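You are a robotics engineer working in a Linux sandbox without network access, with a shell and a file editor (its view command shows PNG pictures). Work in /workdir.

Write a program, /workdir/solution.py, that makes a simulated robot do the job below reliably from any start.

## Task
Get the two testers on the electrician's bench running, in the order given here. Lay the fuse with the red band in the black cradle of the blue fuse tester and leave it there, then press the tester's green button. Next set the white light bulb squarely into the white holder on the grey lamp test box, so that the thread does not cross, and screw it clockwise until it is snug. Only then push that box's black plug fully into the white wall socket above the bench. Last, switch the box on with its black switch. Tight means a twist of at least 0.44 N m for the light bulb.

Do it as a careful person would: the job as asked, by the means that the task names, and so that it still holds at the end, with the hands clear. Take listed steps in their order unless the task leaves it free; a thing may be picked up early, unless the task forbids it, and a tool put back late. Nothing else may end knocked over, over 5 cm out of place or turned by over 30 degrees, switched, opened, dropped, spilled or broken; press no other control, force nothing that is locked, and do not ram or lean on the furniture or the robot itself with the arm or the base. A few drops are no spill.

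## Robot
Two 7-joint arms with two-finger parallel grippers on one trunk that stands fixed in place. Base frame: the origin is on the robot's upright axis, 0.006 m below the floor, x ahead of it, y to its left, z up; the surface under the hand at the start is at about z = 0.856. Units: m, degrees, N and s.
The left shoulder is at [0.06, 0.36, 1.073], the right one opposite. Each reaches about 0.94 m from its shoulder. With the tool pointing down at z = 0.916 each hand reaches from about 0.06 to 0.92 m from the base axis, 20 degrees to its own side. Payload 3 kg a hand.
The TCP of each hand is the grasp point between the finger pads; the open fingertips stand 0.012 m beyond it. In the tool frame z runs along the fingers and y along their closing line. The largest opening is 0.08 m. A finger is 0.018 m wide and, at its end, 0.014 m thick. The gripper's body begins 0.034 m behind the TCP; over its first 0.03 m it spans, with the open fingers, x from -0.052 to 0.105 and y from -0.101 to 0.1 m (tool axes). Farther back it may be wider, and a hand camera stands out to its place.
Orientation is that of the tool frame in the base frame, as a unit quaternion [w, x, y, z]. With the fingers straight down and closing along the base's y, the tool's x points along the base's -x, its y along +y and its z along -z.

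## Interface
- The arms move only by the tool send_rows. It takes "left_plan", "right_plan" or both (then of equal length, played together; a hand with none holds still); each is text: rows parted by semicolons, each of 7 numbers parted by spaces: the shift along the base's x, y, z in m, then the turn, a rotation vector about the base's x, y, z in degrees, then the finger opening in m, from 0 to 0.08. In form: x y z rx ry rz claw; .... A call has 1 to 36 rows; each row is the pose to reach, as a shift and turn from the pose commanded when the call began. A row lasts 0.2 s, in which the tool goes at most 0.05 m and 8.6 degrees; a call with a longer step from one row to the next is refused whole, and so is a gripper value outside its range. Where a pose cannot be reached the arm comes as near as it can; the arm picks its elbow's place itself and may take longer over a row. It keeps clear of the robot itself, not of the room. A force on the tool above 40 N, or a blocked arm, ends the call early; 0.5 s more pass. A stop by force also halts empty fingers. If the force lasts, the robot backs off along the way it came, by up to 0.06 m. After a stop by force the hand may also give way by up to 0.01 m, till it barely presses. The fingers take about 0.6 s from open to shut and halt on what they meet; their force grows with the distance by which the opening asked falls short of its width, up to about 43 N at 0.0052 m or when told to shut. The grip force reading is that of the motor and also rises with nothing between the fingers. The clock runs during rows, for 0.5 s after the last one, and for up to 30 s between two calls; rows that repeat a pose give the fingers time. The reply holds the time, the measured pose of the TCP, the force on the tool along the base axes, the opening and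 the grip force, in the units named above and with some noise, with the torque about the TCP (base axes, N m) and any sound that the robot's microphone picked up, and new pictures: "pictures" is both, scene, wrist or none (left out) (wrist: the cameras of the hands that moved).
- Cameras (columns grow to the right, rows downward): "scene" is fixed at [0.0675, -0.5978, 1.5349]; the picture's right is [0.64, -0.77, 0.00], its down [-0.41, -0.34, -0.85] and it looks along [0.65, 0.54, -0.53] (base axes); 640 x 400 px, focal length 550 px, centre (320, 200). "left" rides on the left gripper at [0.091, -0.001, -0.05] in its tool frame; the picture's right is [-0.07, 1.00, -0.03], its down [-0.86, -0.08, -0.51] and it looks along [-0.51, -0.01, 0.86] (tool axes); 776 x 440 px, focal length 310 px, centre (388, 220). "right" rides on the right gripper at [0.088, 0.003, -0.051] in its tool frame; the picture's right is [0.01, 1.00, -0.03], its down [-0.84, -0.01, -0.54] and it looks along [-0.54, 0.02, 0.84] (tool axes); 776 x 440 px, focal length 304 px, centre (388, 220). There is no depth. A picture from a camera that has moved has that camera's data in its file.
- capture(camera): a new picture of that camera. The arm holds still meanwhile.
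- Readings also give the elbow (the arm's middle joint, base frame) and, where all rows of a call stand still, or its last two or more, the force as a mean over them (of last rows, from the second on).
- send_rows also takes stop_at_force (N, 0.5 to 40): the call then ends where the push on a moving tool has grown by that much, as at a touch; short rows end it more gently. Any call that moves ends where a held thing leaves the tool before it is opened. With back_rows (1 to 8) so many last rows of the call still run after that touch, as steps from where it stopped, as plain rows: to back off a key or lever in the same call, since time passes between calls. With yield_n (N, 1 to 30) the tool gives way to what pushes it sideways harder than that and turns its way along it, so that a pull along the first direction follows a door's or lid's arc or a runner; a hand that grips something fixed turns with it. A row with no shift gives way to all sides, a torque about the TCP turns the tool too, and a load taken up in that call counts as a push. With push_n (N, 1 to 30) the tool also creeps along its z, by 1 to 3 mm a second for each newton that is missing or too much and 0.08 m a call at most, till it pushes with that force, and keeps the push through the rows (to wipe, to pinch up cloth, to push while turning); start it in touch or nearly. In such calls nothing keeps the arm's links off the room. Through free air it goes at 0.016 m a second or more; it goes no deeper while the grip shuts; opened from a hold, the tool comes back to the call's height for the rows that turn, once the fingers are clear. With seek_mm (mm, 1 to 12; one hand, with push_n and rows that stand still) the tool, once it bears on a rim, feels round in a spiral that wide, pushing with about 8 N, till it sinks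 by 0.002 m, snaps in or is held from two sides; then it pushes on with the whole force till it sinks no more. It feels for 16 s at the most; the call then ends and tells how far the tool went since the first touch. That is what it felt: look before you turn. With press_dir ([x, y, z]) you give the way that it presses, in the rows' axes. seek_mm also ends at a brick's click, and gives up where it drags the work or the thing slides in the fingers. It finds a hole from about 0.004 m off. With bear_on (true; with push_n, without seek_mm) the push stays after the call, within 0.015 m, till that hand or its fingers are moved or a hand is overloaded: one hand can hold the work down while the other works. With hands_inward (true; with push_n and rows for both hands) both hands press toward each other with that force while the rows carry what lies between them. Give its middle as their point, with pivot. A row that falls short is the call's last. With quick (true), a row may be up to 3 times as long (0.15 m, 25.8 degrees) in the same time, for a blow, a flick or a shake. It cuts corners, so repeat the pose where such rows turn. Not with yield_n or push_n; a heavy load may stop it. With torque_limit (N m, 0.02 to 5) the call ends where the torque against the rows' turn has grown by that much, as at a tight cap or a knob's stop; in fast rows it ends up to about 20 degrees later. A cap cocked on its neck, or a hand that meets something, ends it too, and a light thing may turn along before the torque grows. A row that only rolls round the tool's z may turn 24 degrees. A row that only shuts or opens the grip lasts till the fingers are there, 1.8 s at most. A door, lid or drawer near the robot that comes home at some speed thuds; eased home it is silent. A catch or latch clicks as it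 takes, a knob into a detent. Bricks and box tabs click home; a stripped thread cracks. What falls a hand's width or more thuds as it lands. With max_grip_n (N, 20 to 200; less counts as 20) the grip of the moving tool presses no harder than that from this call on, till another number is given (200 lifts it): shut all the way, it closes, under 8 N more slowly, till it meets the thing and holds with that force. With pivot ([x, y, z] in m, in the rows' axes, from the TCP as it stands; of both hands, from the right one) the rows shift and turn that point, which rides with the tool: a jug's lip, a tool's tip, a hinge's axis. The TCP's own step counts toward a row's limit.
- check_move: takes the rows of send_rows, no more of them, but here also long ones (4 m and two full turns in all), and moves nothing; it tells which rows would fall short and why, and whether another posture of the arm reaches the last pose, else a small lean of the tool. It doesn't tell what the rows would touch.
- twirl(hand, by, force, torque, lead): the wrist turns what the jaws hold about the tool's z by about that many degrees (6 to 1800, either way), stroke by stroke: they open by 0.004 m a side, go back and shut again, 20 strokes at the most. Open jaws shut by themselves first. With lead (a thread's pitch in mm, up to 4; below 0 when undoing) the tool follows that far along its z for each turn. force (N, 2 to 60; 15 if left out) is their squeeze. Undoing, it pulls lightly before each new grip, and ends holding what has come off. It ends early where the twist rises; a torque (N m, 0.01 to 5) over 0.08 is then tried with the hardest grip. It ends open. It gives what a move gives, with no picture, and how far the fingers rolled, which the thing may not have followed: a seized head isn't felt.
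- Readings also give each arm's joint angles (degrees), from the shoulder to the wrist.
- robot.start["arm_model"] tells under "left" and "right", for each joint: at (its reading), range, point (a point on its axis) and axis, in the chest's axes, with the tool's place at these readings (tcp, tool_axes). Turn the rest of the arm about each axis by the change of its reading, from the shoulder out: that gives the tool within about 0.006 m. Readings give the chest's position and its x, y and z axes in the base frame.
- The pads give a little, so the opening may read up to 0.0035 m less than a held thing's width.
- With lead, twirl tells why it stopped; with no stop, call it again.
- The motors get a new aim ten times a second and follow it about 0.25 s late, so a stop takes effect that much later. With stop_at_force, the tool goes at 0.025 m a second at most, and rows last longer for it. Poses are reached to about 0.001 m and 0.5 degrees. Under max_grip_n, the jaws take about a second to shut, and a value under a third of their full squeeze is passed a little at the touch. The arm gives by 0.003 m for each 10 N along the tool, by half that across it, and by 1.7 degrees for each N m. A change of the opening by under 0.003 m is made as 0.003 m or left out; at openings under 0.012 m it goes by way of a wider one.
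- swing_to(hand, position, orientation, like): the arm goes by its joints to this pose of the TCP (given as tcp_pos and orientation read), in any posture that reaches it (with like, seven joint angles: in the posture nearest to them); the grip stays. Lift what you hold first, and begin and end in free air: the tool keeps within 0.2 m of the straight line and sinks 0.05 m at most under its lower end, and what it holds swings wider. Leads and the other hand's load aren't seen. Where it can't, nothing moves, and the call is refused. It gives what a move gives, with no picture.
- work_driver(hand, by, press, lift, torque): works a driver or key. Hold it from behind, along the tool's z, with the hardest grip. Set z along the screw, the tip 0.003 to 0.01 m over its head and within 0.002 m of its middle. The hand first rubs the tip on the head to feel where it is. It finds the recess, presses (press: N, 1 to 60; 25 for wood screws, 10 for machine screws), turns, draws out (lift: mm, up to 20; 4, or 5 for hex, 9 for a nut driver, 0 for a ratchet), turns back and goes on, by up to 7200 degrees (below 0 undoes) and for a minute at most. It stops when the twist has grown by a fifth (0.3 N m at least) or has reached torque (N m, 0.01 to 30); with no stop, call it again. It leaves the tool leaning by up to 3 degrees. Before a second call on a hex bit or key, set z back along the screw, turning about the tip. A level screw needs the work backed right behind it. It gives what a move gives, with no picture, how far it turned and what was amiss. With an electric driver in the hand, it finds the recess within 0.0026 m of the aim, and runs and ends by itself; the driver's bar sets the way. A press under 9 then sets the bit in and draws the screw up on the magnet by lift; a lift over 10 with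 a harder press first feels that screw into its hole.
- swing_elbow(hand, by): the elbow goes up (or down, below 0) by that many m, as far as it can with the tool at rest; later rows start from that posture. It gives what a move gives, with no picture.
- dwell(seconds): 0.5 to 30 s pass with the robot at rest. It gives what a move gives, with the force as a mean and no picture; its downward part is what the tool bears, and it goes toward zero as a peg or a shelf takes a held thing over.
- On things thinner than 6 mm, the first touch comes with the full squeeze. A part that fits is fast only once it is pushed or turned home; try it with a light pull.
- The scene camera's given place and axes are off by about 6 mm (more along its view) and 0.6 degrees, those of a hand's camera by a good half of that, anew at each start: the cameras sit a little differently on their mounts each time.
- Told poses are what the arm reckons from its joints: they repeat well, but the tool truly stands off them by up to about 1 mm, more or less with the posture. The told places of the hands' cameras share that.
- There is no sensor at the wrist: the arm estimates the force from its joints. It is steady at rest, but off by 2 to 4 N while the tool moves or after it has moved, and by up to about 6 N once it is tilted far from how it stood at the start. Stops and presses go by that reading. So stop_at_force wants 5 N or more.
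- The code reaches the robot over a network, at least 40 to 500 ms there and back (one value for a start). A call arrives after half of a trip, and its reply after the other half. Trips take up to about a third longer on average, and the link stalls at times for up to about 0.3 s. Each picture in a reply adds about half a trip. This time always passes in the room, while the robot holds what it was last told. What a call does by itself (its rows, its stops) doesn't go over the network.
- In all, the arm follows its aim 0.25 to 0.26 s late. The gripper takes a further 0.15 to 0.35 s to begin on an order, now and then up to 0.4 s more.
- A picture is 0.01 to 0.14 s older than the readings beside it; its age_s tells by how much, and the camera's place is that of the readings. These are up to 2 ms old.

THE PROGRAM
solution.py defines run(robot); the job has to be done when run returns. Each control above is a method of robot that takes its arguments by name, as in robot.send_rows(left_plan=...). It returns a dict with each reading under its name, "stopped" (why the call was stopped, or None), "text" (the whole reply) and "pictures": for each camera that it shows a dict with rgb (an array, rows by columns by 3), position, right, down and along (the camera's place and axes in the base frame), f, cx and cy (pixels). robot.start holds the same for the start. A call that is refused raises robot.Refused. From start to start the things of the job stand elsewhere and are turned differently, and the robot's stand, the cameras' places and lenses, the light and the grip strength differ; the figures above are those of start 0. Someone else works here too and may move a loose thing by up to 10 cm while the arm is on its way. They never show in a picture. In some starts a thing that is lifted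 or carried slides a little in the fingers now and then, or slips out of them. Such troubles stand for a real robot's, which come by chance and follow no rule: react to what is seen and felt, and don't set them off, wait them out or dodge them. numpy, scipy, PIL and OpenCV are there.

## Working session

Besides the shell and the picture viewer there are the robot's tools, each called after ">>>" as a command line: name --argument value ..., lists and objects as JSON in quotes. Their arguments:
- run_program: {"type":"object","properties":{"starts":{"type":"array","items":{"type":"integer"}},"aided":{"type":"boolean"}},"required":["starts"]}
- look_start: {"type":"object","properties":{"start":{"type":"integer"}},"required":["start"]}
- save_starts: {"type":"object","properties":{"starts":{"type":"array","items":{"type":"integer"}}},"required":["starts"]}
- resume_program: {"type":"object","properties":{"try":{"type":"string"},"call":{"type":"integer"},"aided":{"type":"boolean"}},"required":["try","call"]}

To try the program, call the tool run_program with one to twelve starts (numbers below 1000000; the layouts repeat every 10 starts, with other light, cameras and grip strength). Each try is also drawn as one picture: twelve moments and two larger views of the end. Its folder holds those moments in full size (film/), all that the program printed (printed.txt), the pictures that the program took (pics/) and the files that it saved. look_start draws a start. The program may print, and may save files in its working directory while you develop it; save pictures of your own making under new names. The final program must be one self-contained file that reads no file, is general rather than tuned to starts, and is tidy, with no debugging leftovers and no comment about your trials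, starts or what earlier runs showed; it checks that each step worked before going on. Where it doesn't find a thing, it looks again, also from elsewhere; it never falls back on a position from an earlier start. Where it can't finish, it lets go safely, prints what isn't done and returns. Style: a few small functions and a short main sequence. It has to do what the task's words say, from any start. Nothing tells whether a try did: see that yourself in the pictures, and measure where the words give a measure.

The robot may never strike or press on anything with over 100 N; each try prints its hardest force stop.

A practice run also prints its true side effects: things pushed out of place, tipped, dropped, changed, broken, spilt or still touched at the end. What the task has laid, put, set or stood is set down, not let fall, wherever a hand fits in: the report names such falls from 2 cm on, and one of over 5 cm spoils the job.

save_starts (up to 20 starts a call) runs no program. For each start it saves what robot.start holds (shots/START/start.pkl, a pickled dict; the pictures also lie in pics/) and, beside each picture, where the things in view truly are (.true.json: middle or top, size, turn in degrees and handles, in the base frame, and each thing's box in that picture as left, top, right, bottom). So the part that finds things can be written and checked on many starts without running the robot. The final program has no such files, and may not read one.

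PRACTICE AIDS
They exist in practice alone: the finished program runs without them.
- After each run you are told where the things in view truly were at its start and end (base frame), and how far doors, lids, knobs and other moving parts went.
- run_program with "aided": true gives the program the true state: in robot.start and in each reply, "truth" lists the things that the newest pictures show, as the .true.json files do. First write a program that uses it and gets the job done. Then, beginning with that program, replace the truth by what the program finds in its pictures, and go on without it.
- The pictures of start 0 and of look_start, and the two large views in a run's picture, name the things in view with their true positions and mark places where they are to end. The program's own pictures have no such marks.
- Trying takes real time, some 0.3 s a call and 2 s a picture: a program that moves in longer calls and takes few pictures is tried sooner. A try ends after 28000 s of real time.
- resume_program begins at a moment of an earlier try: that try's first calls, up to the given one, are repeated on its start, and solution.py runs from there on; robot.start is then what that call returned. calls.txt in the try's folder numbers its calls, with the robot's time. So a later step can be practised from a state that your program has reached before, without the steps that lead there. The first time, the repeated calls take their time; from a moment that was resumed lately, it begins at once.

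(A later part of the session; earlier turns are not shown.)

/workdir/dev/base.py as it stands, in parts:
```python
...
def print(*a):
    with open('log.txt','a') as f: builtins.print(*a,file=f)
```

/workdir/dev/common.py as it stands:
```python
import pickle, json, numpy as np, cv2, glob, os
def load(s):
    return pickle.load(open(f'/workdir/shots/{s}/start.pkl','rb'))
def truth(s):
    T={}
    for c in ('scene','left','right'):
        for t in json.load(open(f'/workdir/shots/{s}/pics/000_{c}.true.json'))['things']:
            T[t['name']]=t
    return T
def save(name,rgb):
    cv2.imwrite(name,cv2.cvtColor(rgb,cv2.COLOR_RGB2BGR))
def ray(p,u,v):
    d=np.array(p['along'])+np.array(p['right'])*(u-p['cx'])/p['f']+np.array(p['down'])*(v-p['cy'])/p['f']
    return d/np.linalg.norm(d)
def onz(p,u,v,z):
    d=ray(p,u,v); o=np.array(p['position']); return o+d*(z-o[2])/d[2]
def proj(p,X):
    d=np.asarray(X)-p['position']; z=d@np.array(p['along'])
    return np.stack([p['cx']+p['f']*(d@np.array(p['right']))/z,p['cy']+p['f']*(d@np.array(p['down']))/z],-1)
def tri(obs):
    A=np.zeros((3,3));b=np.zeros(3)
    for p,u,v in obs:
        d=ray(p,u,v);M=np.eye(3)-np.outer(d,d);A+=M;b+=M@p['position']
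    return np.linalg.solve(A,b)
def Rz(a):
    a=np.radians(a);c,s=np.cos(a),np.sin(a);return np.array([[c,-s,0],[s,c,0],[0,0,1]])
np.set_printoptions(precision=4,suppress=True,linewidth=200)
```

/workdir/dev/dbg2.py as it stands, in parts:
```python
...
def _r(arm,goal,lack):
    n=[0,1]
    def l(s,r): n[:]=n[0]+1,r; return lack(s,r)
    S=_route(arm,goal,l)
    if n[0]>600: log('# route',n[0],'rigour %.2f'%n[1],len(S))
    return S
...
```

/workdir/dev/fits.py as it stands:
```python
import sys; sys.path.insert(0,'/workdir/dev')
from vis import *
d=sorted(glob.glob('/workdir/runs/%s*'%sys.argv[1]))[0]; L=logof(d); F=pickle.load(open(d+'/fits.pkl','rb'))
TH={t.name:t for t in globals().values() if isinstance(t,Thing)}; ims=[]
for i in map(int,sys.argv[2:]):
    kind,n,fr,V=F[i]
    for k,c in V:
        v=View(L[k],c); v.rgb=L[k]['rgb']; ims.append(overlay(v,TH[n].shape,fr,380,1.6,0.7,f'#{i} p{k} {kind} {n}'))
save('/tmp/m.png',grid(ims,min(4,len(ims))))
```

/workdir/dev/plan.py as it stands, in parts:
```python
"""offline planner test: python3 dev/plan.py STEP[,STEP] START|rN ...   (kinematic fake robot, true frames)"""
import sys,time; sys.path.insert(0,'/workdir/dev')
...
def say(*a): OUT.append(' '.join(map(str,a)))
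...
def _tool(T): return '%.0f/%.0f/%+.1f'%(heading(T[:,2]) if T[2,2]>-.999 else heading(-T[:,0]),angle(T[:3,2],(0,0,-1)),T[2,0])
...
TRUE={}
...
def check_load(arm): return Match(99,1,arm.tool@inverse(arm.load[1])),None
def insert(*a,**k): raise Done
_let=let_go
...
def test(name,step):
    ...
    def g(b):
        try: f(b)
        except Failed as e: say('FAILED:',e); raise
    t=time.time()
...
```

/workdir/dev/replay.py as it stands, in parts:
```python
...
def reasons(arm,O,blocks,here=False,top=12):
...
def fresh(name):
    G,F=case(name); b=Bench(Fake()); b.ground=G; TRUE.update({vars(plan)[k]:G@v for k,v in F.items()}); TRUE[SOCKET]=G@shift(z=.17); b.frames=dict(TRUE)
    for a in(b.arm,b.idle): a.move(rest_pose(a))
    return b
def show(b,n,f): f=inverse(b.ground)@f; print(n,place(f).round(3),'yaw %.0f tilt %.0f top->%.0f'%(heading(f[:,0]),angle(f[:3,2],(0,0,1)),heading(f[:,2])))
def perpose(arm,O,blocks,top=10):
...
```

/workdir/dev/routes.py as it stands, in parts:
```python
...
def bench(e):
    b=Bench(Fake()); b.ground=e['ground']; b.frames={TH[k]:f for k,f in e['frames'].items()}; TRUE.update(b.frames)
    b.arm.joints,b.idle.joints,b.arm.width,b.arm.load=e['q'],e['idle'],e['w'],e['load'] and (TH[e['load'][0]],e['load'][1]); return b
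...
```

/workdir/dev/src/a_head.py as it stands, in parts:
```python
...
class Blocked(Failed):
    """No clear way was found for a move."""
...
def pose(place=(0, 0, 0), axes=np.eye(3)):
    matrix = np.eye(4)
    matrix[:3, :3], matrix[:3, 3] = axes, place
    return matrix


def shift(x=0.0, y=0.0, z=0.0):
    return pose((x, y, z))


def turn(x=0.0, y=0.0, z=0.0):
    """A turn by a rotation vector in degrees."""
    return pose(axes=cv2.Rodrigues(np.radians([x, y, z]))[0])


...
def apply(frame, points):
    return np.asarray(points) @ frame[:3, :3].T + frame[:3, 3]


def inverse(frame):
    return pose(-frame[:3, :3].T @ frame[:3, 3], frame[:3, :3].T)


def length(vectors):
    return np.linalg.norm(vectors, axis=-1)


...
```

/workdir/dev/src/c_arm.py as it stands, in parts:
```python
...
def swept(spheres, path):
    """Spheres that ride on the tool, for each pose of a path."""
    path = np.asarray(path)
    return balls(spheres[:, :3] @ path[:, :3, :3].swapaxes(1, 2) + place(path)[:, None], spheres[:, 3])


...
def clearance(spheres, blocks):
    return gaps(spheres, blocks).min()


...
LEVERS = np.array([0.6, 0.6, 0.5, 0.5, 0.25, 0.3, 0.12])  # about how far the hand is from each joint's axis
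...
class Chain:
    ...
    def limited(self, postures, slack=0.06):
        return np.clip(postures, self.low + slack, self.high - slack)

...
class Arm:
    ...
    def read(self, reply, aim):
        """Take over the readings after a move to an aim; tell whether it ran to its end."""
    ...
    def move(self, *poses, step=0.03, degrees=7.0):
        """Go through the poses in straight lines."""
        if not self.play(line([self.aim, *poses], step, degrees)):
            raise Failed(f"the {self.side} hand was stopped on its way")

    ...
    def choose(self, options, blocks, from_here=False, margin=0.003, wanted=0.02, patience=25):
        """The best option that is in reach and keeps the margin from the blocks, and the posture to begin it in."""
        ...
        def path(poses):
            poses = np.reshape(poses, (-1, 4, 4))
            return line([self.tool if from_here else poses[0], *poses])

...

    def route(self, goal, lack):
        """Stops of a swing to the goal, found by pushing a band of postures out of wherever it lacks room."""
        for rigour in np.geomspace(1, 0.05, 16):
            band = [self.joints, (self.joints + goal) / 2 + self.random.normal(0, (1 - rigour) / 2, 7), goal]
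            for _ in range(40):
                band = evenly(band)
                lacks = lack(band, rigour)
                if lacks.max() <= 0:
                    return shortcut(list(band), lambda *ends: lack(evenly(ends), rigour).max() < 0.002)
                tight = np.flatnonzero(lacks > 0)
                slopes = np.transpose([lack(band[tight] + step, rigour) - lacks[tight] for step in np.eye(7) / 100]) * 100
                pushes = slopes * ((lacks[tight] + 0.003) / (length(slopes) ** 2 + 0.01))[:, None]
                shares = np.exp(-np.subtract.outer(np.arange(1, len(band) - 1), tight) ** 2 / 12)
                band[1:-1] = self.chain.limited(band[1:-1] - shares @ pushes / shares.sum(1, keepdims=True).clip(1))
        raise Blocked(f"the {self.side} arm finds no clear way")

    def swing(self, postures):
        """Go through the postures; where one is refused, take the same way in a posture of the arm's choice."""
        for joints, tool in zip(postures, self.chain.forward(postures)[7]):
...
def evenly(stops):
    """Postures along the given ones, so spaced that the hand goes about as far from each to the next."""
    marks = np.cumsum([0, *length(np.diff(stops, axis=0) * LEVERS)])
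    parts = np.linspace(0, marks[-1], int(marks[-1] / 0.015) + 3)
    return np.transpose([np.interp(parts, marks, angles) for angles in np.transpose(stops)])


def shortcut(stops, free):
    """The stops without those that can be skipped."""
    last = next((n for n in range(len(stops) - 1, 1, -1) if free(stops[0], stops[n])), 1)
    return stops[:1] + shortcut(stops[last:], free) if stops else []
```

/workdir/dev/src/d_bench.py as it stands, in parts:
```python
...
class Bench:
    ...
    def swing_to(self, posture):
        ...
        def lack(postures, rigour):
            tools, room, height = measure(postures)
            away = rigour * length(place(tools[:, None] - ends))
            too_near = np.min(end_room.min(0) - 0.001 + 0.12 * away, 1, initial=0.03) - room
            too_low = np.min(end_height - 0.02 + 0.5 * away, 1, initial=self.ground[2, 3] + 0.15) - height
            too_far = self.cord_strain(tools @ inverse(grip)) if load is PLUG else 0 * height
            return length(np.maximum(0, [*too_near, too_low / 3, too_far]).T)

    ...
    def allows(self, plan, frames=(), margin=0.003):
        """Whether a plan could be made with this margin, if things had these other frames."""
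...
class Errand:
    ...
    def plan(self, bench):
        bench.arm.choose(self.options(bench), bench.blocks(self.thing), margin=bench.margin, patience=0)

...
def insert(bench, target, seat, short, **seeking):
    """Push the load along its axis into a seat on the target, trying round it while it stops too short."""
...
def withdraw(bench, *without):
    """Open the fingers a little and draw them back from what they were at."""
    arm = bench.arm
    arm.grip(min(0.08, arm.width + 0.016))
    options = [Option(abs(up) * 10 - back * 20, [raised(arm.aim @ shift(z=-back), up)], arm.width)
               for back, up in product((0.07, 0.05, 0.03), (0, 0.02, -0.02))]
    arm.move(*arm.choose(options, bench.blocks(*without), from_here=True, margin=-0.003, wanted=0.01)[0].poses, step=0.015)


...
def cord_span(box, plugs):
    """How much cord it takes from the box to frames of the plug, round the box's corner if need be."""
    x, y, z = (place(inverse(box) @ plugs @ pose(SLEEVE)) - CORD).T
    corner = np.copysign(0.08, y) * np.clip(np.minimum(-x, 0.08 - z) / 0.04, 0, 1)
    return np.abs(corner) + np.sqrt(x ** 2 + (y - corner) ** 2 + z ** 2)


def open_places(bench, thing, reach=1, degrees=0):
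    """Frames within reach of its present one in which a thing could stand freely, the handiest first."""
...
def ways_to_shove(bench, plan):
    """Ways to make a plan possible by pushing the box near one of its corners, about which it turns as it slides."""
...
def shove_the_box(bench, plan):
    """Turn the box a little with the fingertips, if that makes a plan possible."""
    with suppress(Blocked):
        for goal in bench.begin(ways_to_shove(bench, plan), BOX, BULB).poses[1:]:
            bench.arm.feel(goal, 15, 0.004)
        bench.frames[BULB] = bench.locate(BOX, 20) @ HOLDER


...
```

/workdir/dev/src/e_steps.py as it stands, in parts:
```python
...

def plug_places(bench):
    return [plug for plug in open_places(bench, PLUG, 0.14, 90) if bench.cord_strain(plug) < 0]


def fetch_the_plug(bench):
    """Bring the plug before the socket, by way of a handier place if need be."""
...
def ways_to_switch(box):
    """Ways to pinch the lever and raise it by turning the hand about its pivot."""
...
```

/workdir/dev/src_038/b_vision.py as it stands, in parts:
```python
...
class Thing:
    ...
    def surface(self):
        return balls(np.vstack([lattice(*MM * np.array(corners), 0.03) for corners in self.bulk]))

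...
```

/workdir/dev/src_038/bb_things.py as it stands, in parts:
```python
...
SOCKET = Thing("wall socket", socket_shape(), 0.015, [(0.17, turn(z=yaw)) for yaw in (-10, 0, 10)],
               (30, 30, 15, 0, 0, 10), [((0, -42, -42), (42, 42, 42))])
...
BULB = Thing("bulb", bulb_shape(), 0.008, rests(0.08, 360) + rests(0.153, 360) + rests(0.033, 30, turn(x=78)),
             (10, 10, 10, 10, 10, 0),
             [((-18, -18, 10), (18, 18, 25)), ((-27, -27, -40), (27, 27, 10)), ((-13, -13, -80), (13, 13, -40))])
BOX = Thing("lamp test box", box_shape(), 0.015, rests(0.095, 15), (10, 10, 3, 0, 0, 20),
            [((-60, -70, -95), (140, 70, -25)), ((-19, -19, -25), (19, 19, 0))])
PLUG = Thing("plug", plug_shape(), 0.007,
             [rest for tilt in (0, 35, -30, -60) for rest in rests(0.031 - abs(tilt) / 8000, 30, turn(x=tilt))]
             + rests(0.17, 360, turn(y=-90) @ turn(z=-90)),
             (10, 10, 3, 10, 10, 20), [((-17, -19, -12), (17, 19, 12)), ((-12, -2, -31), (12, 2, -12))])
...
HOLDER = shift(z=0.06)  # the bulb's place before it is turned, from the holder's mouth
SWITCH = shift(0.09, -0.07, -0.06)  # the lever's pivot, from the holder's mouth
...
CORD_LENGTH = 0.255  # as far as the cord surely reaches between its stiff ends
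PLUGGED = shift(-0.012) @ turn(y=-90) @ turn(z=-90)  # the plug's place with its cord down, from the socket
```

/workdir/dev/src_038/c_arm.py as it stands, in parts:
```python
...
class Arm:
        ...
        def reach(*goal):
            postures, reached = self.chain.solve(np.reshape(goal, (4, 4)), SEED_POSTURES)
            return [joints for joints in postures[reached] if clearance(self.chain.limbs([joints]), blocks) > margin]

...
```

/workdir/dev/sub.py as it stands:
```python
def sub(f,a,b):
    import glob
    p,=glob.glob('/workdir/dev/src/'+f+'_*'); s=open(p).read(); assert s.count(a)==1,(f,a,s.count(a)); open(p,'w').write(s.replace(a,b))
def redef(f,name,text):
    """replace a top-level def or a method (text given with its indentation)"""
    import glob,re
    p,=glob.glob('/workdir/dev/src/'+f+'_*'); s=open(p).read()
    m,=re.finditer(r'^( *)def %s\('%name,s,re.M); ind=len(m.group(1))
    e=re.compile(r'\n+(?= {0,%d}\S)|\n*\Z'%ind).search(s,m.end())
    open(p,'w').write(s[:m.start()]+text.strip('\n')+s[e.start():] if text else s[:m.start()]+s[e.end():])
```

```bash
cd /workdir && cat > /tmp/e.py <<'EOF'
import sys; sys.path.insert(0,'dev')
from sub import *
redef('c','route','''
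    def route(self, goal, lack):
        """Stops of a swing to the goal: a band of postures is bent till it has room, by ever milder standards."""
        for rigour in np.geomspace(1, 0.1, 20):
            vias = self.chain.limited(self.random.normal((self.joints + goal) / 2, 0.8 * np.sqrt(1 - rigour), (12, 7)))
            band = min((evenly([self.joints, via, goal]) for via in vias), key=lambda band: lack(band, rigour).max())
            for _ in range(40):
                lacks = lack(band, rigour)
                if lacks.max() < 0.003:
                    return shortcut(list(band), lambda *ends: lack(evenly(ends), rigour).max() < 0.004)
                tight = np.flatnonzero(lacks)
                slopes = ([lack(band[tight] + nudge, rigour) for nudge in np.diag(0.004 / LEVERS)] - lacks[tight]).T / 0.004
                steps = np.minimum(lacks[tight] / (length(slopes) ** 2 + 0.01), 0.03 / (length(slopes) + 0.01))
                shares = np.exp(-np.subtract.outer(np.arange(1, len(band) - 1), tight) ** 2 / 12)
                pushes = shares * steps @ slopes / LEVERS / shares.sum(1, keepdims=True).clip(1)
                band = evenly([self.joints, *self.chain.limited(band[1:-1] - pushes), goal])
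        raise Blocked(f"the {self.side} arm finds no clear way")
''')
sub('d','self.cord_strain(tools @ inverse(grip)) if','self.cord_strain(tools @ inverse(grip), ends @ inverse(grip)) if')
redef('d','cord_strain','''
    def cord_strain(self, plugs, reached):
        """By how much these frames of the plug might overstretch the cord, given some that it does reach."""
        return cord_span(self.frames[BOX], plugs) - max(CORD_LENGTH, *cord_span(self.frames[BOX], reached))
''')
redef('e','plug_places','''
def plug_places(bench):
    reached = [bench.frames[PLUG], bench.frames[SOCKET] @ PLUGGED]
    return [plug for plug in open_places(bench, PLUG, 0.14, 90) if bench.cord_strain(plug, reached) < 0]
''')
EOF
python3 /tmp/e.py; sed -i "s/if n\[0\]>600: log/if n[1]<.7: log/" dev/dbg2.py; cat > /tmp/s6.py <<'EOF'
import sys; sys.path.insert(0,'/workdir/dev')
from replay import *
b=fresh('6'); b.frames[BULB]=b.frames[BOX]@HOLDER; b.frames[PLUG]=b.frames[SOCKET]@PLUGGED; TRUE.update(b.frames)
reasons(b.arm,ways_to_switch(b.frames[BOX]),b.blocks(),top=6)
box, blocks = b.frames[BOX], b.blocks(BOX, BULB, "bench")
for far, (end, side), slant in product((0.02, 0.035, 0.05, 0.065), ((-1, -1), (-1, 1), (1, 1),(1,-1)), (0, -35, 35)):
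    corner, push = np.array([0.08 * end, 0.07 * side, 0]), apply(turn(z=slant), (0, -far * side, 0))
    spot, spin = box @ shift(0.04, 0, -0.033) @ pose(corner), np.degrees(np.cross(corner, push) / 0.153 ** 2)
    change = spot @ pose(push) @ turn(*spin) @ inverse(spot)
    c=clearance(swept(BOX.surface(), [change @ box]), blocks)
    ok=[m for m in (3,5,7) if b.allows(plan_switching, {thing: change @ b.frames[thing] for thing in (BOX, BULB)}, m/1000)]
    if ok: print(far,end,side,slant,'%.0f'%spin[2],'%.3f'%c,ok)
print(len(list(ways_to_shove(b,plan_switching))))
EOF
python3 /tmp/s6.py
```

```text
0.05 -1 -1 35 -13 0.064 [3, 5, 7]
0.05 1 1 0 -10 0.060 [3, 5, 7]
0.05 1 1 -35 -3 0.073 [3, 5]
0.065 -1 -1 35 -17 0.066 [3, 5, 7]
0.065 1 1 0 -13 0.060 [3, 5, 7]
0.065 1 1 -35 -4 0.064 [3, 5, 7]
0.065 1 -1 35 4 0.060 [3, 5]
12
```

```bash
cd /workdir && cat > /tmp/s6.py <<'EOF'
import sys; sys.path.insert(0,'/workdir/dev')
from replay import *
b=fresh('6'); b.frames[BULB]=b.frames[BOX]@HOLDER; b.frames[PLUG]=b.frames[SOCKET]@PLUGGED; TRUE.update(b.frames)
O=list(ways_to_shove(b,plan_switching))
for o in O: show(b,plan._tool(o.poses[1]),o.poses[1])
reasons(b.arm,O,b.blocks(BOX,BULB)); perpose(b.arm,O,b.blocks(BOX,BULB))
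perpose(b.arm,ways_to_switch(b.frames[BOX]),b.blocks(),4)
show(b,'lever',b.frames[BOX]@SWITCH)
EOF
python3 /tmp/s6.py; diff <(sed -n '/^def ways_to_shove/,/^def shove/p' dev/src_038/d_bench.py) <(sed -n '/^def ways_to_shove/,/^def shove/p' dev/src/d_bench.py)
```

```text
45/0/-0.0 [-0.196  0.026  0.062] yaw -133 tilt 180 top->47
45/20/-0.3 [-0.196  0.026  0.062] yaw -133 tilt 160 top->47
45/40/-0.6 [-0.196  0.026  0.062] yaw -133 tilt 140 top->47
90/20/-0.3 [-0.196  0.026  0.062] yaw -88 tilt 160 top->92
90/40/-0.6 [-0.196  0.026  0.062] yaw -88 tilt 140 top->92
135/40/-0.6 [-0.196  0.026  0.062] yaw -43 tilt 140 top->137
45/0/-0.0 [-0.196  0.026  0.062] yaw -133 tilt 180 top->47
45/20/-0.3 [-0.196  0.026  0.062] yaw -133 tilt 160 top->47
45/40/-0.6 [-0.196  0.026  0.062] yaw -133 tilt 140 top->47
90/20/-0.3 [-0.196  0.026  0.062] yaw -88 tilt 160 top->92
90/40/-0.6 [-0.196  0.026  0.062] yaw -88 tilt 140 top->92
135/40/-0.6 [-0.196  0.026  0.062] yaw -43 tilt 140 top->137
  45/0/-0.0>45/0/-0.0 {'OK 47/47 limb drawer cabinet 96 gap 30': 1, 'OK 47/47 limb drawer cabinet 94 gap 27': 1}
  45/20/-0.3>45/20/-0.3 {'OK 42/42 limb parts bin 94 gap 42': 1, 'OK 41/41 limb parts bin 94 gap 42': 1}
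  90/20/-0.3>90/20/-0.3 {'OK 35/35 limb parts bin 105 gap 69': 1, 'OK 35/35 limb parts bin 106 gap 69': 1}
  90/40/-0.6>90/40/-0.6 {'OK 34/34 limb parts bin 89 gap 33': 1, 'OK 34/34 limb drawer cabinet 87 gap 33': 1}
  135/40/-0.6>135/40/-0.6 {'OK 28/28 limb plug 102 gap 25': 1, 'OK 28/28 limb drawer cabinet 98 gap 25': 1}
  45/40/-0.6>45/40/-0.6 {'OK 36/36 limb parts bin 92 gap 9': 2}
  c2.9 90/20/-0.3>90/20/-0.3 limbs 115 137 ['69', '70', '70', '71']
  c2.9 45/20/-0.3>45/20/-0.3 limbs 134 143 ['42', '42', '51', '58']
  c3.4 90/40/-0.6>90/40/-0.6 limbs 141 121 ['33', '33', '33', '33']
  c2.4 45/0/-0.0>45/0/-0.0 limbs 110 98 ['67', '58', '30', '30']
  c3.4 135/40/-0.6>135/40/-0.6 limbs 111 107 ['25', '33', '33', '33']
  c3.4 45/40/-0.6>45/40/-0.6 limbs 127 127 ['9', '33', '24', '24']
  c1.6 66/38/-0.6>-2/15/+0.0 limbs 98 67 ['-8wall s', '-9wall s', '-11wall s', '-13wall s', '-12wall s', '-14wall s']
  c1.6 66/38/+0.6>-2/15/-0.0 limbs 98 56 ['-8wall s', '-9wall s', '-11wall s', '-13wall s', '-12wall s', '-14wall s']
  c1.5 68/43/-0.6>17/15/-0.1 limbs 96 77 ['-7wall s', '-9wall s', '-12wall s', '-13wall s', '-13wall s', '-15wall s']
  c1.5 68/43/+0.6>17/15/+0.1 limbs 96 71 ['-7wall s', '-9wall s', '-12wall s', '-13wall s', '-13wall s', '-15wall s']
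lever [-0.067  0.052  0.035] yaw 2 tilt 0 top->0
```

```bash
cd /workdir && python3 - <<'EOF'
s=open('dev/plan.py').read()
s=s.replace("except Failed as e: say('FAILED:',e); raise","except Failed as e: import traceback; say('FAILED:',e,[f.name for f in traceback.extract_tb(e.__traceback__)][1:-2]); raise")
s=s.replace("def insert(*a,**k): raise Done","def insert(bench,target,seat,*a,**k): bench.arm.move(seat@bench.arm.load[1]); raise Done")
open('dev/plan.py','w').write(s)
EOF
dev/pp all 6 8
```

```text
ok  6 all first 11 [c1.6 90/30/-0.5>-10/30/-0.5 gap28/27 o80 2s] <L261 r1.00 s4 d2 0s> [c5.0 50/40/+0.6>31/114/+0.5 gap13/10 o68 0s] <L68 r1.00 s4 d4 0s> [c2.4 45/0/-0.0>45/0/-0.0 gap30 o0 2s] shove -13deg [-0.04 -0.08] [-0.029  0.041] [c1.8 60/52/+0.8>34/20/+0.2 gap6 o30 0s] calls 106 12s
ok  8 all first 12 [c0.9 60/0/-0.0>-62/0/-0.0 gap28/50 o80 2s] <L1981 r0.55 s6 d2 5s> <2840 r0.43 s9 d6 8s> [c3.9 12/41/+0.6>-2/50/-0.8 gap7/7 o50 0s] <L3338 r0.38 s12 d7 14s> [c1.8 53/0/-0.0>53/0/-0.0 gap48 o0 3s] shove -9deg [-0.04 -0.08] [-0.02   0.029] [c1.8 72/52/+0.8>46/20/+0.2 gap8 o30 0s] calls 117 38s
```

```bash
cd /workdir && cat > /tmp/e.py <<'EOF'
import sys; sys.path.insert(0,'dev')
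from sub import *
sub('d','''    arm.move(*arm.choose(options, bench.blocks(*without), from_here=True, margin=-0.003, wanted=0.01)[0].poses, step=0.015)
''','''    with suppress(Blocked):
        way, _ = arm.choose(options, bench.blocks(*without), from_here=True, margin=-0.003, wanted=0.01)
        arm.move(*way.poses, step=0.015)
''')
EOF
python3 /tmp/e.py; dev/mk; cp -r dev/src dev/src_038b
```

```text
(no output)
```

>>> run_program --starts '[0,3,6,8,9]' --aided true

```text
start 0: the program ran to its end; ended at 436 s after 218 calls; force stops 0; side effects: none; picture: runs/038_start0/film.png
truly, at the start (base frame, m): red fuse middle [0.609, 0.108, 0.865], turned 1.0 degrees; fuse cradle top [0.451, 0.264, 0.898], turned -84.0 degrees; fuse test button middle [0.54, 0.228, 0.902], slid to -0.0 (shut 0.0, open 0.004); lamp test box middle [0.749, -0.134, 0.904], turned 7.0 degrees; lamp test box plug middle [0.777, -0.368, 0.878], turned 152.0 degrees; lamp test box socket middle [0.96, -0.334, 1.026], turned -83.0 degrees; lamp test switch middle [0.808, -0.21, 0.885], turned to -0.0 degrees (shut 0.0, open 50.0); caps drawer middle [0.811, 0.152, 1.313], slid to 0.0251 (shut 0.0, open 0.128); buttons drawer middle [0.798, 0.251, 1.248], slid to 0.0253 (shut 0.0, open 0.128); couplers drawer middle [0.835, 0.155, 1.248], slid to 0.0 (shut 0.0, open 0.128); spares drawer middle [0.848, 0.056, 1.313], slid to -0.0 (shut 0.0, open 0.128); bushes drawer middle [0.848, 0.056, 1.248], slid to 0.0 (shut 0.0, open 0.128); tails drawer middle [0.823, 0.254, 1.313], slid to 0.0 (shut 0.0, open 0.128); markers drawer middle [0.872, -0.143, 1.248], slid to -0.0 (shut 0.0, open 0.128); lock rings drawer middle [0.86, -0.044, 1.248], slid to 0.0 (shut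 0.0, open 0.128); labels drawer middle [0.811, 0.353, 1.248], slid to -0.0 (shut 0.0, open 0.128)
truly, at the end (base frame, m): red fuse middle [0.442, 0.262, 0.906], turned -84.0 degrees; fuse cradle top [0.451, 0.264, 0.898], turned -84.0 degrees; fuse test button middle [0.54, 0.228, 0.902], slid to -0.0 (shut 0.0, open 0.004); lamp test box middle [0.747, -0.135, 0.904], turned 7.0 degrees; lamp test box plug middle [0.947, -0.335, 1.026], turned -83.0 degrees; lamp test box socket middle [0.96, -0.334, 1.026], turned -83.0 degrees; lamp test switch middle [0.806, -0.211, 0.897], turned to 50.0 degrees (shut 0.0, open 50.0); voltage pen middle [0.443, 0.477, 0.865], turned -73.0 degrees; double socket plate middle [0.457, -0.293, 0.87], turned -82.0 degrees; double socket plate middle [0.458, -0.292, 0.861], turned -85.0 degrees; fuse tester middle [0.491, 0.268, 0.882], turned -84.0 degrees; cable connector middle [0.517, -0.523, 0.866], turned 7.0 degrees; cable connector middle [0.499, -0.569, 0.866], turned 106.0 degrees
truly, parts that move: fuse test button slides from 0 (shut) to 4 (open) mm: -0 at the start, -0 to 3.4 on the way, -0 at the end; lamp test switch turns from 0 (shut) to 50 (open) degrees: -0 at the start, -0 to 50 on the way, 50 at the end; caps drawer slides from 0 (shut) to 128 (open) mm: 25.1 at the start, 25.1 to 25.1 on the way, 25.1 at the end; buttons drawer slides from 0 (shut) to 128 (open) mm: 25.3 at the start, 25.3 to 25.3 on the way, 25.3 at the end; couplers drawer slides from 0 (shut) to 128 (open) mm: 0 at the start, 0 to 0 on the way, 0 at the end; spares drawer slides from 0 (shut) to 128 (open) mm: -0 at the start, -0 to -0 on the way, -0 at the end; bushes drawer slides from 0 (shut) to 128 (open) mm: 0 at the start,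 0 to 0 on the way, 0 at the end; tails drawer slides from 0 (shut) to 128 (open) mm: 0 at the start, 0 to 0 on the way, 0 at the end

start 3: the program ran to its end; ended at 600 s after 309 calls; force stops 1, the hardest at 40 N; side effects: none; picture: runs/038_start3/film.png
truly, at the start (base frame, m): red fuse middle [0.545, -0.101, 0.864], turned -105.0 degrees; fuse cradle top [0.383, 0.004, 0.896], turned -95.0 degrees; fuse test button middle [0.464, -0.049, 0.9], slid to -0.0 (shut 0.0, open 0.004); lamp test box middle [0.656, -0.464, 0.902], turned -4.0 degrees; lamp test box plug middle [0.735, -0.589, 0.876], turned 113.0 degrees; lamp test box socket middle [0.774, -0.659, 1.025], turned -93.0 degrees; lamp test switch middle [0.7, -0.55, 0.884], turned to -0.0 degrees (shut 0.0, open 50.0); clips drawer middle [0.695, -0.454, 1.442], slid to 0.0253 (shut 0.0, open 0.128); glands drawer middle [0.701, -0.354, 1.442], slid to 0.0254 (shut 0.0, open 0.128); earths drawer middle [0.721, -0.455, 1.377], slid to 0.0 (shut 0.0, open 0.128); saddles drawer middle [0.721, -0.455, 1.312], slid to -0.0 (shut 0.0, open 0.128); studs drawer middle [0.726, -0.355, 1.377], slid to 0.0 (shut 0.0, open 0.128); crimps drawer middle [0.726, -0.355, 1.312], slid to 0.0 (shut 0.0, open 0.128); crimps packet middle [0.729, -0.355, 1.31], turned -93.0 degrees; markers drawer middle [0.721, -0.455, 1.247], slid to -0.0 (shut 0.0, open 0.128); pins drawer middle [0.707, -0.254, 1.377], slid to 0.0252 (shut 0.0, open 0.128)
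truly, at the end (base frame, m): red fuse middle [0.385, 0.002, 0.905], turned -93.0 degrees; fuse cradle top [0.384, 0.003, 0.896], turned -95.0 degrees; fuse test button middle [0.464, -0.049, 0.901], slid to -0.0 (shut 0.0, open 0.004); lamp test box middle [0.659, -0.45, 0.902], turned -16.0 degrees; lamp test box plug middle [0.76, -0.658, 1.025], turned -92.0 degrees; lamp test box socket middle [0.774, -0.659, 1.025], turned -93.0 degrees; lamp test switch middle [0.683, -0.543, 0.896], turned to 50.0 degrees (shut 0.0, open 50.0); markers drawer middle [0.721, -0.455, 1.247], slid to -0.0 (shut 0.0, open 0.128); light bulb middle [0.62, -0.438, 0.981], turned 21.0 degrees; saddles drawer middle [0.721, -0.455, 1.312], slid to -0.0 (shut 0.0, open 0.128); single back box middle [0.38, -0.367, 0.872], turned -88.0 degrees; lock rings drawer middle [0.726, -0.355, 1.247], slid to 0.0 (shut 0.0, open 0.128); single back box middle [0.288, -0.36, 0.872], turned -91.0 degrees; markers packet middle [0.734, -0.45, 1.245], turned -80.0 degrees; crimps drawer middle [0.726, -0.355, 1.312], slid to 0.0 (shut 0.0, open 0.128); crimps packet middle [0.729, -0.355, 1.31], turned -93.0 degrees
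truly, parts that move: fuse test button slides from 0 (shut) to 4 (open) mm: -0 at the start, -0 to 2.9 on the way, -0 at the end; lamp test switch turns from 0 (shut) to 50 (open) degrees: -0 at the start, -0 to 50 on the way, 50 at the end; clips drawer slides from 0 (shut) to 128 (open) mm: 25.3 at the start, 25.3 to 25.3 on the way, 25.3 at the end; glands drawer slides from 0 (shut) to 128 (open) mm: 25.4 at the start, 25.4 to 25.4 on the way, 25.4 at the end; earths drawer slides from 0 (shut) to 128 (open) mm: 0 at the start, 0 to 0 on the way, 0 at the end; saddles drawer slides from 0 (shut) to 128 (open) mm: -0 at the start, -0 to -0 on the way, -0 at the end; studs drawer slides from 0 (shut) to 128 (open) mm: 0 at the start, 0 to 0 on the way, 0 at the end; crimps drawer slides from 0 (shut) to 128 (open) mm: 0 at the start, 0 to 0 on the way, 0 at the end

start 6: the program ran to its end; ended at 544 s after 275 calls; force stops 0; side effects: none; picture: runs/038_start6/film.png
truly, at the start (base frame, m): red fuse middle [0.531, 0.064, 0.861], turned 69.0 degrees; fuse cradle top [0.406, 0.227, 0.894], turned -95.0 degrees; fuse test button middle [0.486, 0.174, 0.898], slid to -0.0 (shut 0.0, open 0.004); lamp test box middle [0.674, -0.305, 0.9], turned 0.0 degrees; lamp test box plug middle [0.707, -0.44, 0.874], turned -90.0 degrees; lamp test box socket middle [0.8, -0.43, 1.023], turned -92.0 degrees; lamp test switch middle [0.724, -0.387, 0.882], turned to -0.0 degrees (shut 0.0, open 50.0); pipe clip middle [0.665, -0.225, 1.439], turned 93.0 degrees; saddles drawer middle [0.717, -0.227, 1.31], slid to 0.0254 (shut 0.0, open 0.128); clips drawer middle [0.717, -0.227, 1.44], slid to 0.0251 (shut 0.0, open 0.128); earths drawer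 middle [0.742, -0.228, 1.375], slid to 0.0 (shut 0.0, open 0.128); pins packet middle [0.732, -0.028, 1.373], turned -96.0 degrees; markers drawer middle [0.742, -0.228, 1.245], slid to -0.0 (shut 0.0, open 0.128); spares drawer middle [0.749, -0.028, 1.31], slid to -0.0 (shut 0.0, open 0.128); ties packet middle [0.732, -0.028, 1.438], turned -96.0 degrees; pins drawer middle [0.749, -0.028, 1.375], slid to 0.0 (shut 0.0, open 0.128)
truly, at the end (base frame, m): red fuse middle [0.408, 0.231, 0.903], turned 85.0 degrees; fuse cradle top [0.406, 0.227, 0.894], turned -95.0 degrees; fuse test button middle [0.486, 0.174, 0.898], slid to -0.0 (shut 0.0, open 0.004); lamp test box middle [0.678, -0.261, 0.9], turned -16.0 degrees; lamp test box plug middle [0.786, -0.43, 1.023], turned -91.0 degrees; lamp test box socket middle [0.8, -0.43, 1.023], turned -92.0 degrees; lamp test switch middle [0.702, -0.354, 0.893], turned to 49.9 degrees (shut 0.0, open 50.0); double socket plate middle [0.309, -0.312, 0.866], turned -91.0 degrees; double socket plate middle [0.409, -0.316, 0.866], turned -90.0 degrees; cable connector middle [0.332, -0.548, 0.863], turned -2.0 degrees; double socket plate middle [0.31, -0.311, 0.857], turned -94.0 degrees; links packet middle [0.717, 0.273, 1.308], turned -96.0 degrees; cable connector middle [0.373, -0.552, 0.863], turned -61.0 degrees; double socket plate middle [0.407, -0.314, 0.857], turned -94.0 degrees; connectors bin middle [0.371, -0.595, 0.888], turned -92.0 degrees; cable connector middle [0.416, -0.567, 0.863], turned 165.0 degrees
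truly, parts that move: fuse test button slides from 0 (shut) to 4 (open) mm: -0 at the start, -0 to 3.1 on the way, -0 at the end; lamp test switch turns from 0 (shut) to 50 (open) degrees: -0 at the start, -0 to 49.9 on the way, 49.9 at the end; saddles drawer slides from 0 (shut) to 128 (open) mm: 25.4 at the start, 25.4 to 25.4 on the way, 25.4 at the end; clips drawer slides from 0 (shut) to 128 (open) mm: 25.1 at the start, 25.1 to 25.1 on the way, 25.1 at the end; earths drawer slides from 0 (shut) to 128 (open) mm: 0 at the start, 0 to 0 on the way, 0 at the end; markers drawer slides from 0 (shut) to 128 (open) mm: -0 at the start, -0 to -0 on the way, -0 at the end; spares drawer slides from 0 (shut) to 128 (open) mm: -0 at the start, -0 to -0 on the way, -0 at the end; pins drawer slides from 0 (shut) to 128 (open) mm: 0 at the start, 0 to 0 on the way, 0 at the end

start 8: the program ran to its end; ended at 482 s after 239 calls; force stops 3, the hardest at 59 N; side effects: none; picture: runs/038_start8/film.png
truly, at the start (base frame, m): red fuse middle [0.394, 0.106, 0.864], turned -7.0 degrees; fuse cradle top [0.51, 0.194, 0.897], turned -90.0 degrees; fuse test button middle [0.595, 0.148, 0.901], slid to -0.0 (shut 0.0, open 0.004); lamp test box middle [0.782, -0.413, 0.903], turned 8.0 degrees; lamp test box plug middle [0.891, -0.282, 0.877], turned 113.0 degrees; lamp test box socket middle [0.922, -0.467, 1.025], turned -92.0 degrees; pins drawer middle [0.846, -0.064, 1.377], slid to 0.0253 (shut 0.0, open 0.128); couplers drawer middle [0.85, 0.036, 1.247], slid to 0.0251 (shut 0.0, open 0.128)
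truly, at the end (base frame, m): red fuse middle [0.51, 0.196, 0.906], turned 90.0 degrees; fuse cradle top [0.511, 0.194, 0.897], turned -90.0 degrees; fuse test button middle [0.595, 0.148, 0.901], slid to -0.0 (shut 0.0, open 0.004); lamp test box middle [0.78, -0.413, 0.903], turned 7.0 degrees; lamp test box plug middle [0.851, -0.509, 0.907], turned -23.0 degrees; lamp test box socket middle [0.922, -0.467, 1.025], turned -92.0 degrees; double socket plate middle [0.429, -0.349, 0.869], turned -93.0 degrees; double socket plate middle [0.43, -0.348, 0.86], turned -96.0 degrees; double socket plate middle [0.531, -0.353, 0.869], turned -90.0 degrees; cable connector middle [0.454, -0.585, 0.865], turned -2.0 degrees; voltage pen middle [0.537, 0.414, 0.864], turned -82.0 degrees; double socket plate middle [0.529, -0.351, 0.86], turned -94.0 degrees; cable connector middle [0.43, -0.628, 0.865], turned 97.0 degrees; cable connector middle [0.495, -0.589, 0.865], turned -61.0 degrees
truly, parts that move: fuse test button slides from 0 (shut) to 4 (open) mm: -0 at the start, -0 to 2.5 on the way, -0 at the end; pins drawer slides from 0 (shut) to 128 (open) mm: 25.3 at the start, 25.3 to 25.3 on the way, 25.3 at the end; couplers drawer slides from 0 (shut) to 128 (open) mm: 25.1 at the start, 25.1 to 25.1 on the way, 25.1 at the end; lamp test switch turns from 0 (shut) to 50 (open) degrees: -0 at the start, -0 to -0 on the way, -0 at the end; markers drawer slides from 0 (shut) to 128 (open) mm: 25.4 at the start, 25.4 to 25.4 on the way, 25.4 at the end; lock rings drawer slides from 0 (shut) to 128 (open) mm: 25.3 at the start, 25.3 to 25.3 on the way, 25.3 at the end; earths drawer slides from 0 (shut) to 128 (open) mm: 25.3 at the start, 25.3 to 25.3 on the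 way, 25.3 at the end; saddles drawer slides from 0 (shut) to 128 (open) mm: -0 at the start, -0 to -0 on the way, -0 at the end
Not done, as the right arm finds no clear way: plug in, switch on

start 9: the program ran to its end; ended at 404 s after 230 calls; force stops 0; side effects: none; picture: runs/038_start9/film.png
truly, at the start (base frame, m): red fuse middle [0.49, 0.092, 0.859], turned -26.0 degrees; fuse cradle top [0.342, 0.275, 0.892], turned -83.0 degrees; fuse test button middle [0.432, 0.241, 0.896], slid to -0.0 (shut 0.0, open 0.004); lamp test box middle [0.623, -0.19, 0.898], turned -80.0 degrees; lamp test box plug middle [0.803, -0.444, 0.872], turned 161.0 degrees; lamp test box socket middle [0.847, -0.318, 1.02], turned -84.0 degrees; lamp test switch middle [0.551, -0.253, 0.88], turned to -0.0 degrees (shut 0.0, open 50.0); caps drawer middle [0.702, 0.169, 1.308], slid to 0.0255 (shut 0.0, open 0.128); bushes packet middle [0.696, 0.068, 1.24], turned -88.0 degrees; couplers drawer middle [0.702, 0.169, 1.243], slid to 0.0252 (shut 0.0, open 0.128); blanks drawer middle [0.727, 0.172, 1.373], slid to 0.0 (shut 0.0, open 0.128); bushes drawer middle [0.713, 0.07, 1.243], slid to 0.0251 (shut 0.0, open 0.128); pins drawer middle [0.738, 0.073, 1.373], slid to 0.0 (shut 0.0, open 0.128); spares drawer middle [0.738, 0.073, 1.308], slid to -0.0 (shut 0.0, open 0.128); couplers packet middle [0.724, 0.172, 1.24], turned -80.0 degrees; buttons drawer middle [0.691, 0.269, 1.243], slid to 0.025 (shut 0.0, open 0.128)
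truly, at the end (base frame, m): red fuse middle [0.341, 0.274, 0.901], turned -83.0 degrees; fuse cradle top [0.342, 0.275, 0.892], turned -83.0 degrees; fuse test button middle [0.432, 0.241, 0.896], slid to -0.0 (shut 0.0, open 0.004); lamp test box middle [0.623, -0.19, 0.898], turned -80.0 degrees; lamp test box plug middle [0.833, -0.319, 1.02], turned -84.0 degrees; lamp test box socket middle [0.847, -0.318, 1.02], turned -84.0 degrees; lamp test switch middle [0.55, -0.253, 0.891], turned to 50.0 degrees (shut 0.0, open 50.0); labels packet middle [0.663, 0.366, 1.24], turned -88.0 degrees; labels drawer middle [0.68, 0.368, 1.243], slid to 0.025 (shut 0.0, open 0.128); lugs drawer middle [0.68, 0.368, 1.373], slid to 0.0252 (shut 0.0, open 0.128); links drawer middle [0.705, 0.371, 1.308], slid to -0.0 (shut 0.0, open 0.128); buttons drawer middle [0.691, 0.269, 1.243], slid to 0.025 (shut 0.0, open 0.128); buttons packet middle [0.694, 0.269, 1.24], turned -84.0 degrees; cable connector middle [0.402, -0.502, 0.86], turned 6.0 degrees; fuse tester middle [0.381, 0.28, 0.876], turned -83.0 degrees; tails drawer middle [0.716, 0.271, 1.308], slid to 0.0 (shut 0.0, open 0.128)
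truly, parts that move: fuse test button slides from 0 (shut) to 4 (open) mm: -0 at the start, -0 to 3.6 on the way, -0 at the end; lamp test switch turns from 0 (shut) to 50 (open) degrees: -0 at the start, -0 to 50 on the way, 50 at the end; caps drawer slides from 0 (shut) to 128 (open) mm: 25.5 at the start, 25.5 to 25.5 on the way, 25.5 at the end; couplers drawer slides from 0 (shut) to 128 (open) mm: 25.2 at the start, 25.2 to 25.2 on the way, 25.2 at the end; blanks drawer slides from 0 (shut) to 128 (open) mm: 0 at the start, 0 to 0 on the way, 0 at the end; bushes drawer slides from 0 (shut) to 128 (open) mm: 25.1 at the start, 25.1 to 25.1 on the way, 25.1 at the end; pins drawer slides from 0 (shut) to 128 (open) mm: 0 at the start, 0 to 0 on the way, 0 at the end; spares drawer slides from 0 (shut) to 128 (open) mm: -0 at the start, -0 to -0 on the way, -0 at the end
```

```bash
cd /workdir && A='## plug_in' W=135 dev/lg 038_start8; A='## plug_in' W=135 dev/lg 038_start3 '^[!]|FAILED|chose|##|slide|route'; A='## plug_in' W=135 dev/lg 038_start6 '^[!]|FAILED|chose|##|slide|route'
```

```text
=== 038_start8
## plug_in call 148 cpu 48
# route 2055 rigour 0.55 8
#26 [160] fit plug sup 0.78 ev 178 err [0.5 0.9 -0.9] yaw 113 tilt 1.0 (true 113 1)
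# chose cost 3.9 13/42/0.6 -> -1/50/-0.8 gap 7 9 open 0.050
#27 [165] confirm plug sup 0.64 ev 50 err [0.6 -0.2 -1.4] yaw 113 tilt 1.1 (true 113 1)
#28 [169] held plug sup 0.56 ev 28 err [2.1 -2.2 -1.7] yaw 112 tilt 11.6 (true 112 1)
# slide [-1.7 -0.7 1.1] [-1.7 3.3 3.2] w 0.0382
# chose cost 0.0 -3/53/-0.8 -> -3/53/-0.8 gap 12 open 0.048
#29 [186] held plug sup 0.60 ev 32 err [1.9 3.2 -0.5] yaw -91 tilt 90.2 (true -102 93)
# slide [0.7 0.9 0.1] [-0.1 -0.1 0.2] w 0.0382
#30 [186] confirm wall socket sup 0.57 ev 15 err [0.8 0.9 -1.2] yaw -1 tilt 0.0 (true -92 90)
!188 r t 350.7 [0.8725, -0.4669, 1.011] F [-0.6, 1.1, -0.8] M [0.04, 0.34, -0.2] w 0.0376 {'force': 6} 
!189 r t 356.8 [0.8927, -0.4663, 0.9995] F [-3.5, -0.4, -3.7] M [0.13, 0.3, -0.12] w 0.0359 {'push_n': 30, 'press_dir': [0.999795277747
!190 r t 357.8 [0.8929, -0.4636, 0.997] F [-1.2, -0.6, 1.0] M [0.17, 0.88, -0.04] w 0.0359 {'push_n': 30, 'press_dir': [0.9905130511748
!191 r t 358.8 [0.8917, -0.4651, 0.9966] F [0.7, 0.0, 0.2] M [0.22, 0.89, -0.02] w 0.0359 {'push_n': 30, 'press_dir': [0.98584661084692
#31 [203] fit plug sup 0.42 ev 23 err [82.1 150.8 -28.2] yaw 171 tilt 44.9 (true -23 127)
#32 [212] fit plug sup 0.57 ev 43 err [88. 261.8 -46.9] yaw 84 tilt 39.7 (true -23 127)
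# route 1072 rigour 0.70 4
#33 [224] fit plug sup 0.63 ev 18 err [70.9 138.9 111.4] yaw 103 tilt 95.5 (true -23 127)
# route 6162 rigour 0.14 8
#34 [237] fit plug sup 0.56 ev 18 err [88.1 156. -36.4] yaw 176 tilt 40.4 (true -23 127)
#! FAILED the plug is nowhere to be seen
## plug_in call 237 cpu 93
#! FAILED the right arm finds no clear way
## plug_in call 237 cpu 115
#! FAILED the right arm finds no clear way
## plug_in call 237 cpu 134
#! FAILED the right arm finds no clear way
## plug_in call 237 cpu 153
#! FAILED the right arm finds no clear way
cpu 173 pictures 51
=== 038_start3
## plug_in call 170 cpu 50
# chose cost 2.7 33/37/-0.6 -> -6/70/0.9 gap 5 43 open 0.050
# slide [-3.6 0.4 3.7] [-1.1 16.8 0.4] w 0.0357
# chose cost 0.0 -5/53/0.8 -> -5/53/0.8 gap 38 open 0.046
# slide [-0.1 0.1 0.4] [-0. -0. 0.] w 0.0357
!196 r t 367.7 [0.7229, -0.6545, 1.0311] F [-0.5, -0.7, -3.1] M [0.72, -0.38, -0.38] w 0.0357 {'force': 6} 
!197 r t 373.3 [0.7283, -0.6549, 1.0359] F [-4.4, 3.3, -1.8] M [0.27, -0.28, -0.41] w 0.0354 {'push_n': 30, 'press_dir': [0.99705397211
# slide [1.3 0.5 0.] [-0.4 5.2 -0.] w 0.0357
!201 r t 378.4 [0.7243, -0.6558, 1.0315] F [-0.4, 0.3, -2.0] M [0.34, -0.09, -0.19] w 0.0357 {'force': 6} 
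# slide [-0.4 -0.2 0.7] [0. 0. -0.] w 0.0354
!206 r t 400.6 [0.7247, -0.6546, 1.0328] F [-0.8, 0.7, -2.0] M [0.42, 0.03, -0.16] w 0.0354 {'force': 6} 
!207 r t 415.5 [0.7291, -0.6552, 1.0399] F [-1.1, -0.9, -1.6] M [0.48, -0.24, -0.08] w 0.0354 {'push_n': 30, 'press_dir': [0.9967104695
# chose cost 0.5 14/93/-0.0 -> 14/93/-0.0 gap 31 open 0.000
!231 r t 465.9 [0.7236, -0.6552, 1.0227] F [-8.7, 4.8, 1.6] M [0.27, -0.08, -0.76] w 0.0 {'force': 38} snap 
## switch_on call 244 cpu 63
# chose cost 2.2 41/20/-0.3 -> 41/20/-0.3 gap 57 open 0.000
# chose cost 1.5 52/43/0.6 -> 0/15/0.1 gap 9 open 0.030
!293 r t 578.2 [0.679, -0.5547, 0.8948] F [0.4, -1.2, -0.6] M [0.27, 0.03, -0.23] w 0.0299 click 
=== 038_start6
## plug_in call 133 cpu 43
# chose cost 5.0 50/37/0.6 -> 30/114/0.5 gap 12 8 open 0.068
# slide [0.3 -0.2 -0.7] [-0. 0. 0.] w 0.0539
# chose cost 0.0 30/114/0.5 -> 30/114/0.5 gap 9 open 0.064
# slide [0.4 0.1 -0.5] [0. 0. -0.] w 0.0539
!162 r t 329.4 [0.7618, -0.4287, 1.0222] F [2.9, 0.6, -8.5] M [0.59, -0.79, 0.35] w 0.0539 {'force': 6} 
!163 r t 333.9 [0.7738, -0.4295, 1.0224] F [-1.4, 1.3, -6.5] M [0.5, -0.72, 0.2] w 0.0539 {'push_n': 30, 'press_dir': [0.99901656535605
## switch_on call 176 cpu 51
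# chose cost 2.4 45/0/-0.0 -> 45/0/-0.0 gap 33 open 0.000
#! FAILED the right hand finds no clear way
## switch_on call 204 cpu 58
# chose cost 2.2 80/20/-0.3 -> 80/20/-0.3 gap 71 open 0.000
#! FAILED the right hand finds no clear way
## switch_on call 235 cpu 65
# chose cost 1.8 45/33/0.5 -> -38/16/-0.1 gap 3 open 0.030
!261 r t 522.2 [0.698, -0.3648, 0.8927] F [-0.1, 0.4, -2.2] M [-0.15, -0.08, 0.1] w 0.0299 click 
```

```bash
cd /workdir && sed -i "s/s\/stop_at_\/\/;/s\/stop_at_\/\/; s\/, .press_dir.: [^]]*]\/\/;/" dev/lg; grep -E '^.(189|190|191) ' runs/038_start8/log.txt | sed 's/.*}//' ; grep -E '^.(197|202|207|208|209) ' runs/038_start3/log.txt | sed 's/ q \[.*}//'; grep -E '^.(163|164|165) ' runs/038_start6/log.txt | sed 's/ q \[.*}//'; python3 dev/fits.py 038_start8 28 29 30 31
```

```text
  stopped in row 2 (right hand): the force on the tool passed its limit at 48 N (the readings are from after the stop); the commande
  stopped in row 3 (right hand): the force on the tool passed its limit at 50 N (the readings are from after the stop); the commande
  stopped in row 3 (right hand): the force on the tool passed its limit at 59 N (the readings are from after the stop); the commande
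!197 send_rows r t 373.3 [0.7283, -0.6549, 1.0359] F [-4.4, 3.3, -1.8] M [0.27, -0.28, -0.41] w 0.0354  stopped in row 2 (right hand): it sank and bears again, or is held from two sides; the commanded pose is now the measured one
.202 send_rows r t 395.6 [0.7286, -0.6554, 1.0395] F [-4.9, 0.8, 0.7] M [0.38, -0.2, -0.42] w 0.0354  
!207 send_rows r t 415.5 [0.7291, -0.6552, 1.0399] F [-1.1, -0.9, -1.6] M [0.48, -0.24, -0.08] w 0.0354  stopped in row 2 (right hand): it sank and bears again, or is held from two sides; the commanded pose is now the measured one
.208 send_rows r t 421.1 [0.7284, -0.6554, 1.0383] F [-30.3, 8.0, -2.7] M [-0.02, -0.29, -0.56] w 0.0354  
.209 send_rows r t 426.8 [0.7276, -0.6555, 1.0346] F [-30.2, 6.6, -12.6] M [0.41, -0.33, 0.57] w 0.0357  
!163 send_rows r t 333.9 [0.7738, -0.4295, 1.0224] F [-1.4, 1.3, -6.5] M [0.5, -0.72, 0.2] w 0.0539 snap stopped in row 2 (right hand): it sank and bears again, or is held from two sides; the commanded pose is now the measured one
.164 send_rows r t 336.0 [0.7738, -0.4295, 1.0223] F [1.3, 1.3, -7.4] M [0.5, -0.78, 0.27] w 0.0699 q [-16, 34, 0, 112, 138, 90, -33]    
.165 send_rows r t 337.2 [0.7495, -0.4427, 1.0279] F [1.2, 4.1, -9.3] M [0.68, -0.74, 0.48] w 0.0702 q [-18, 31, -1, 117, 137, 92, -33]    
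```

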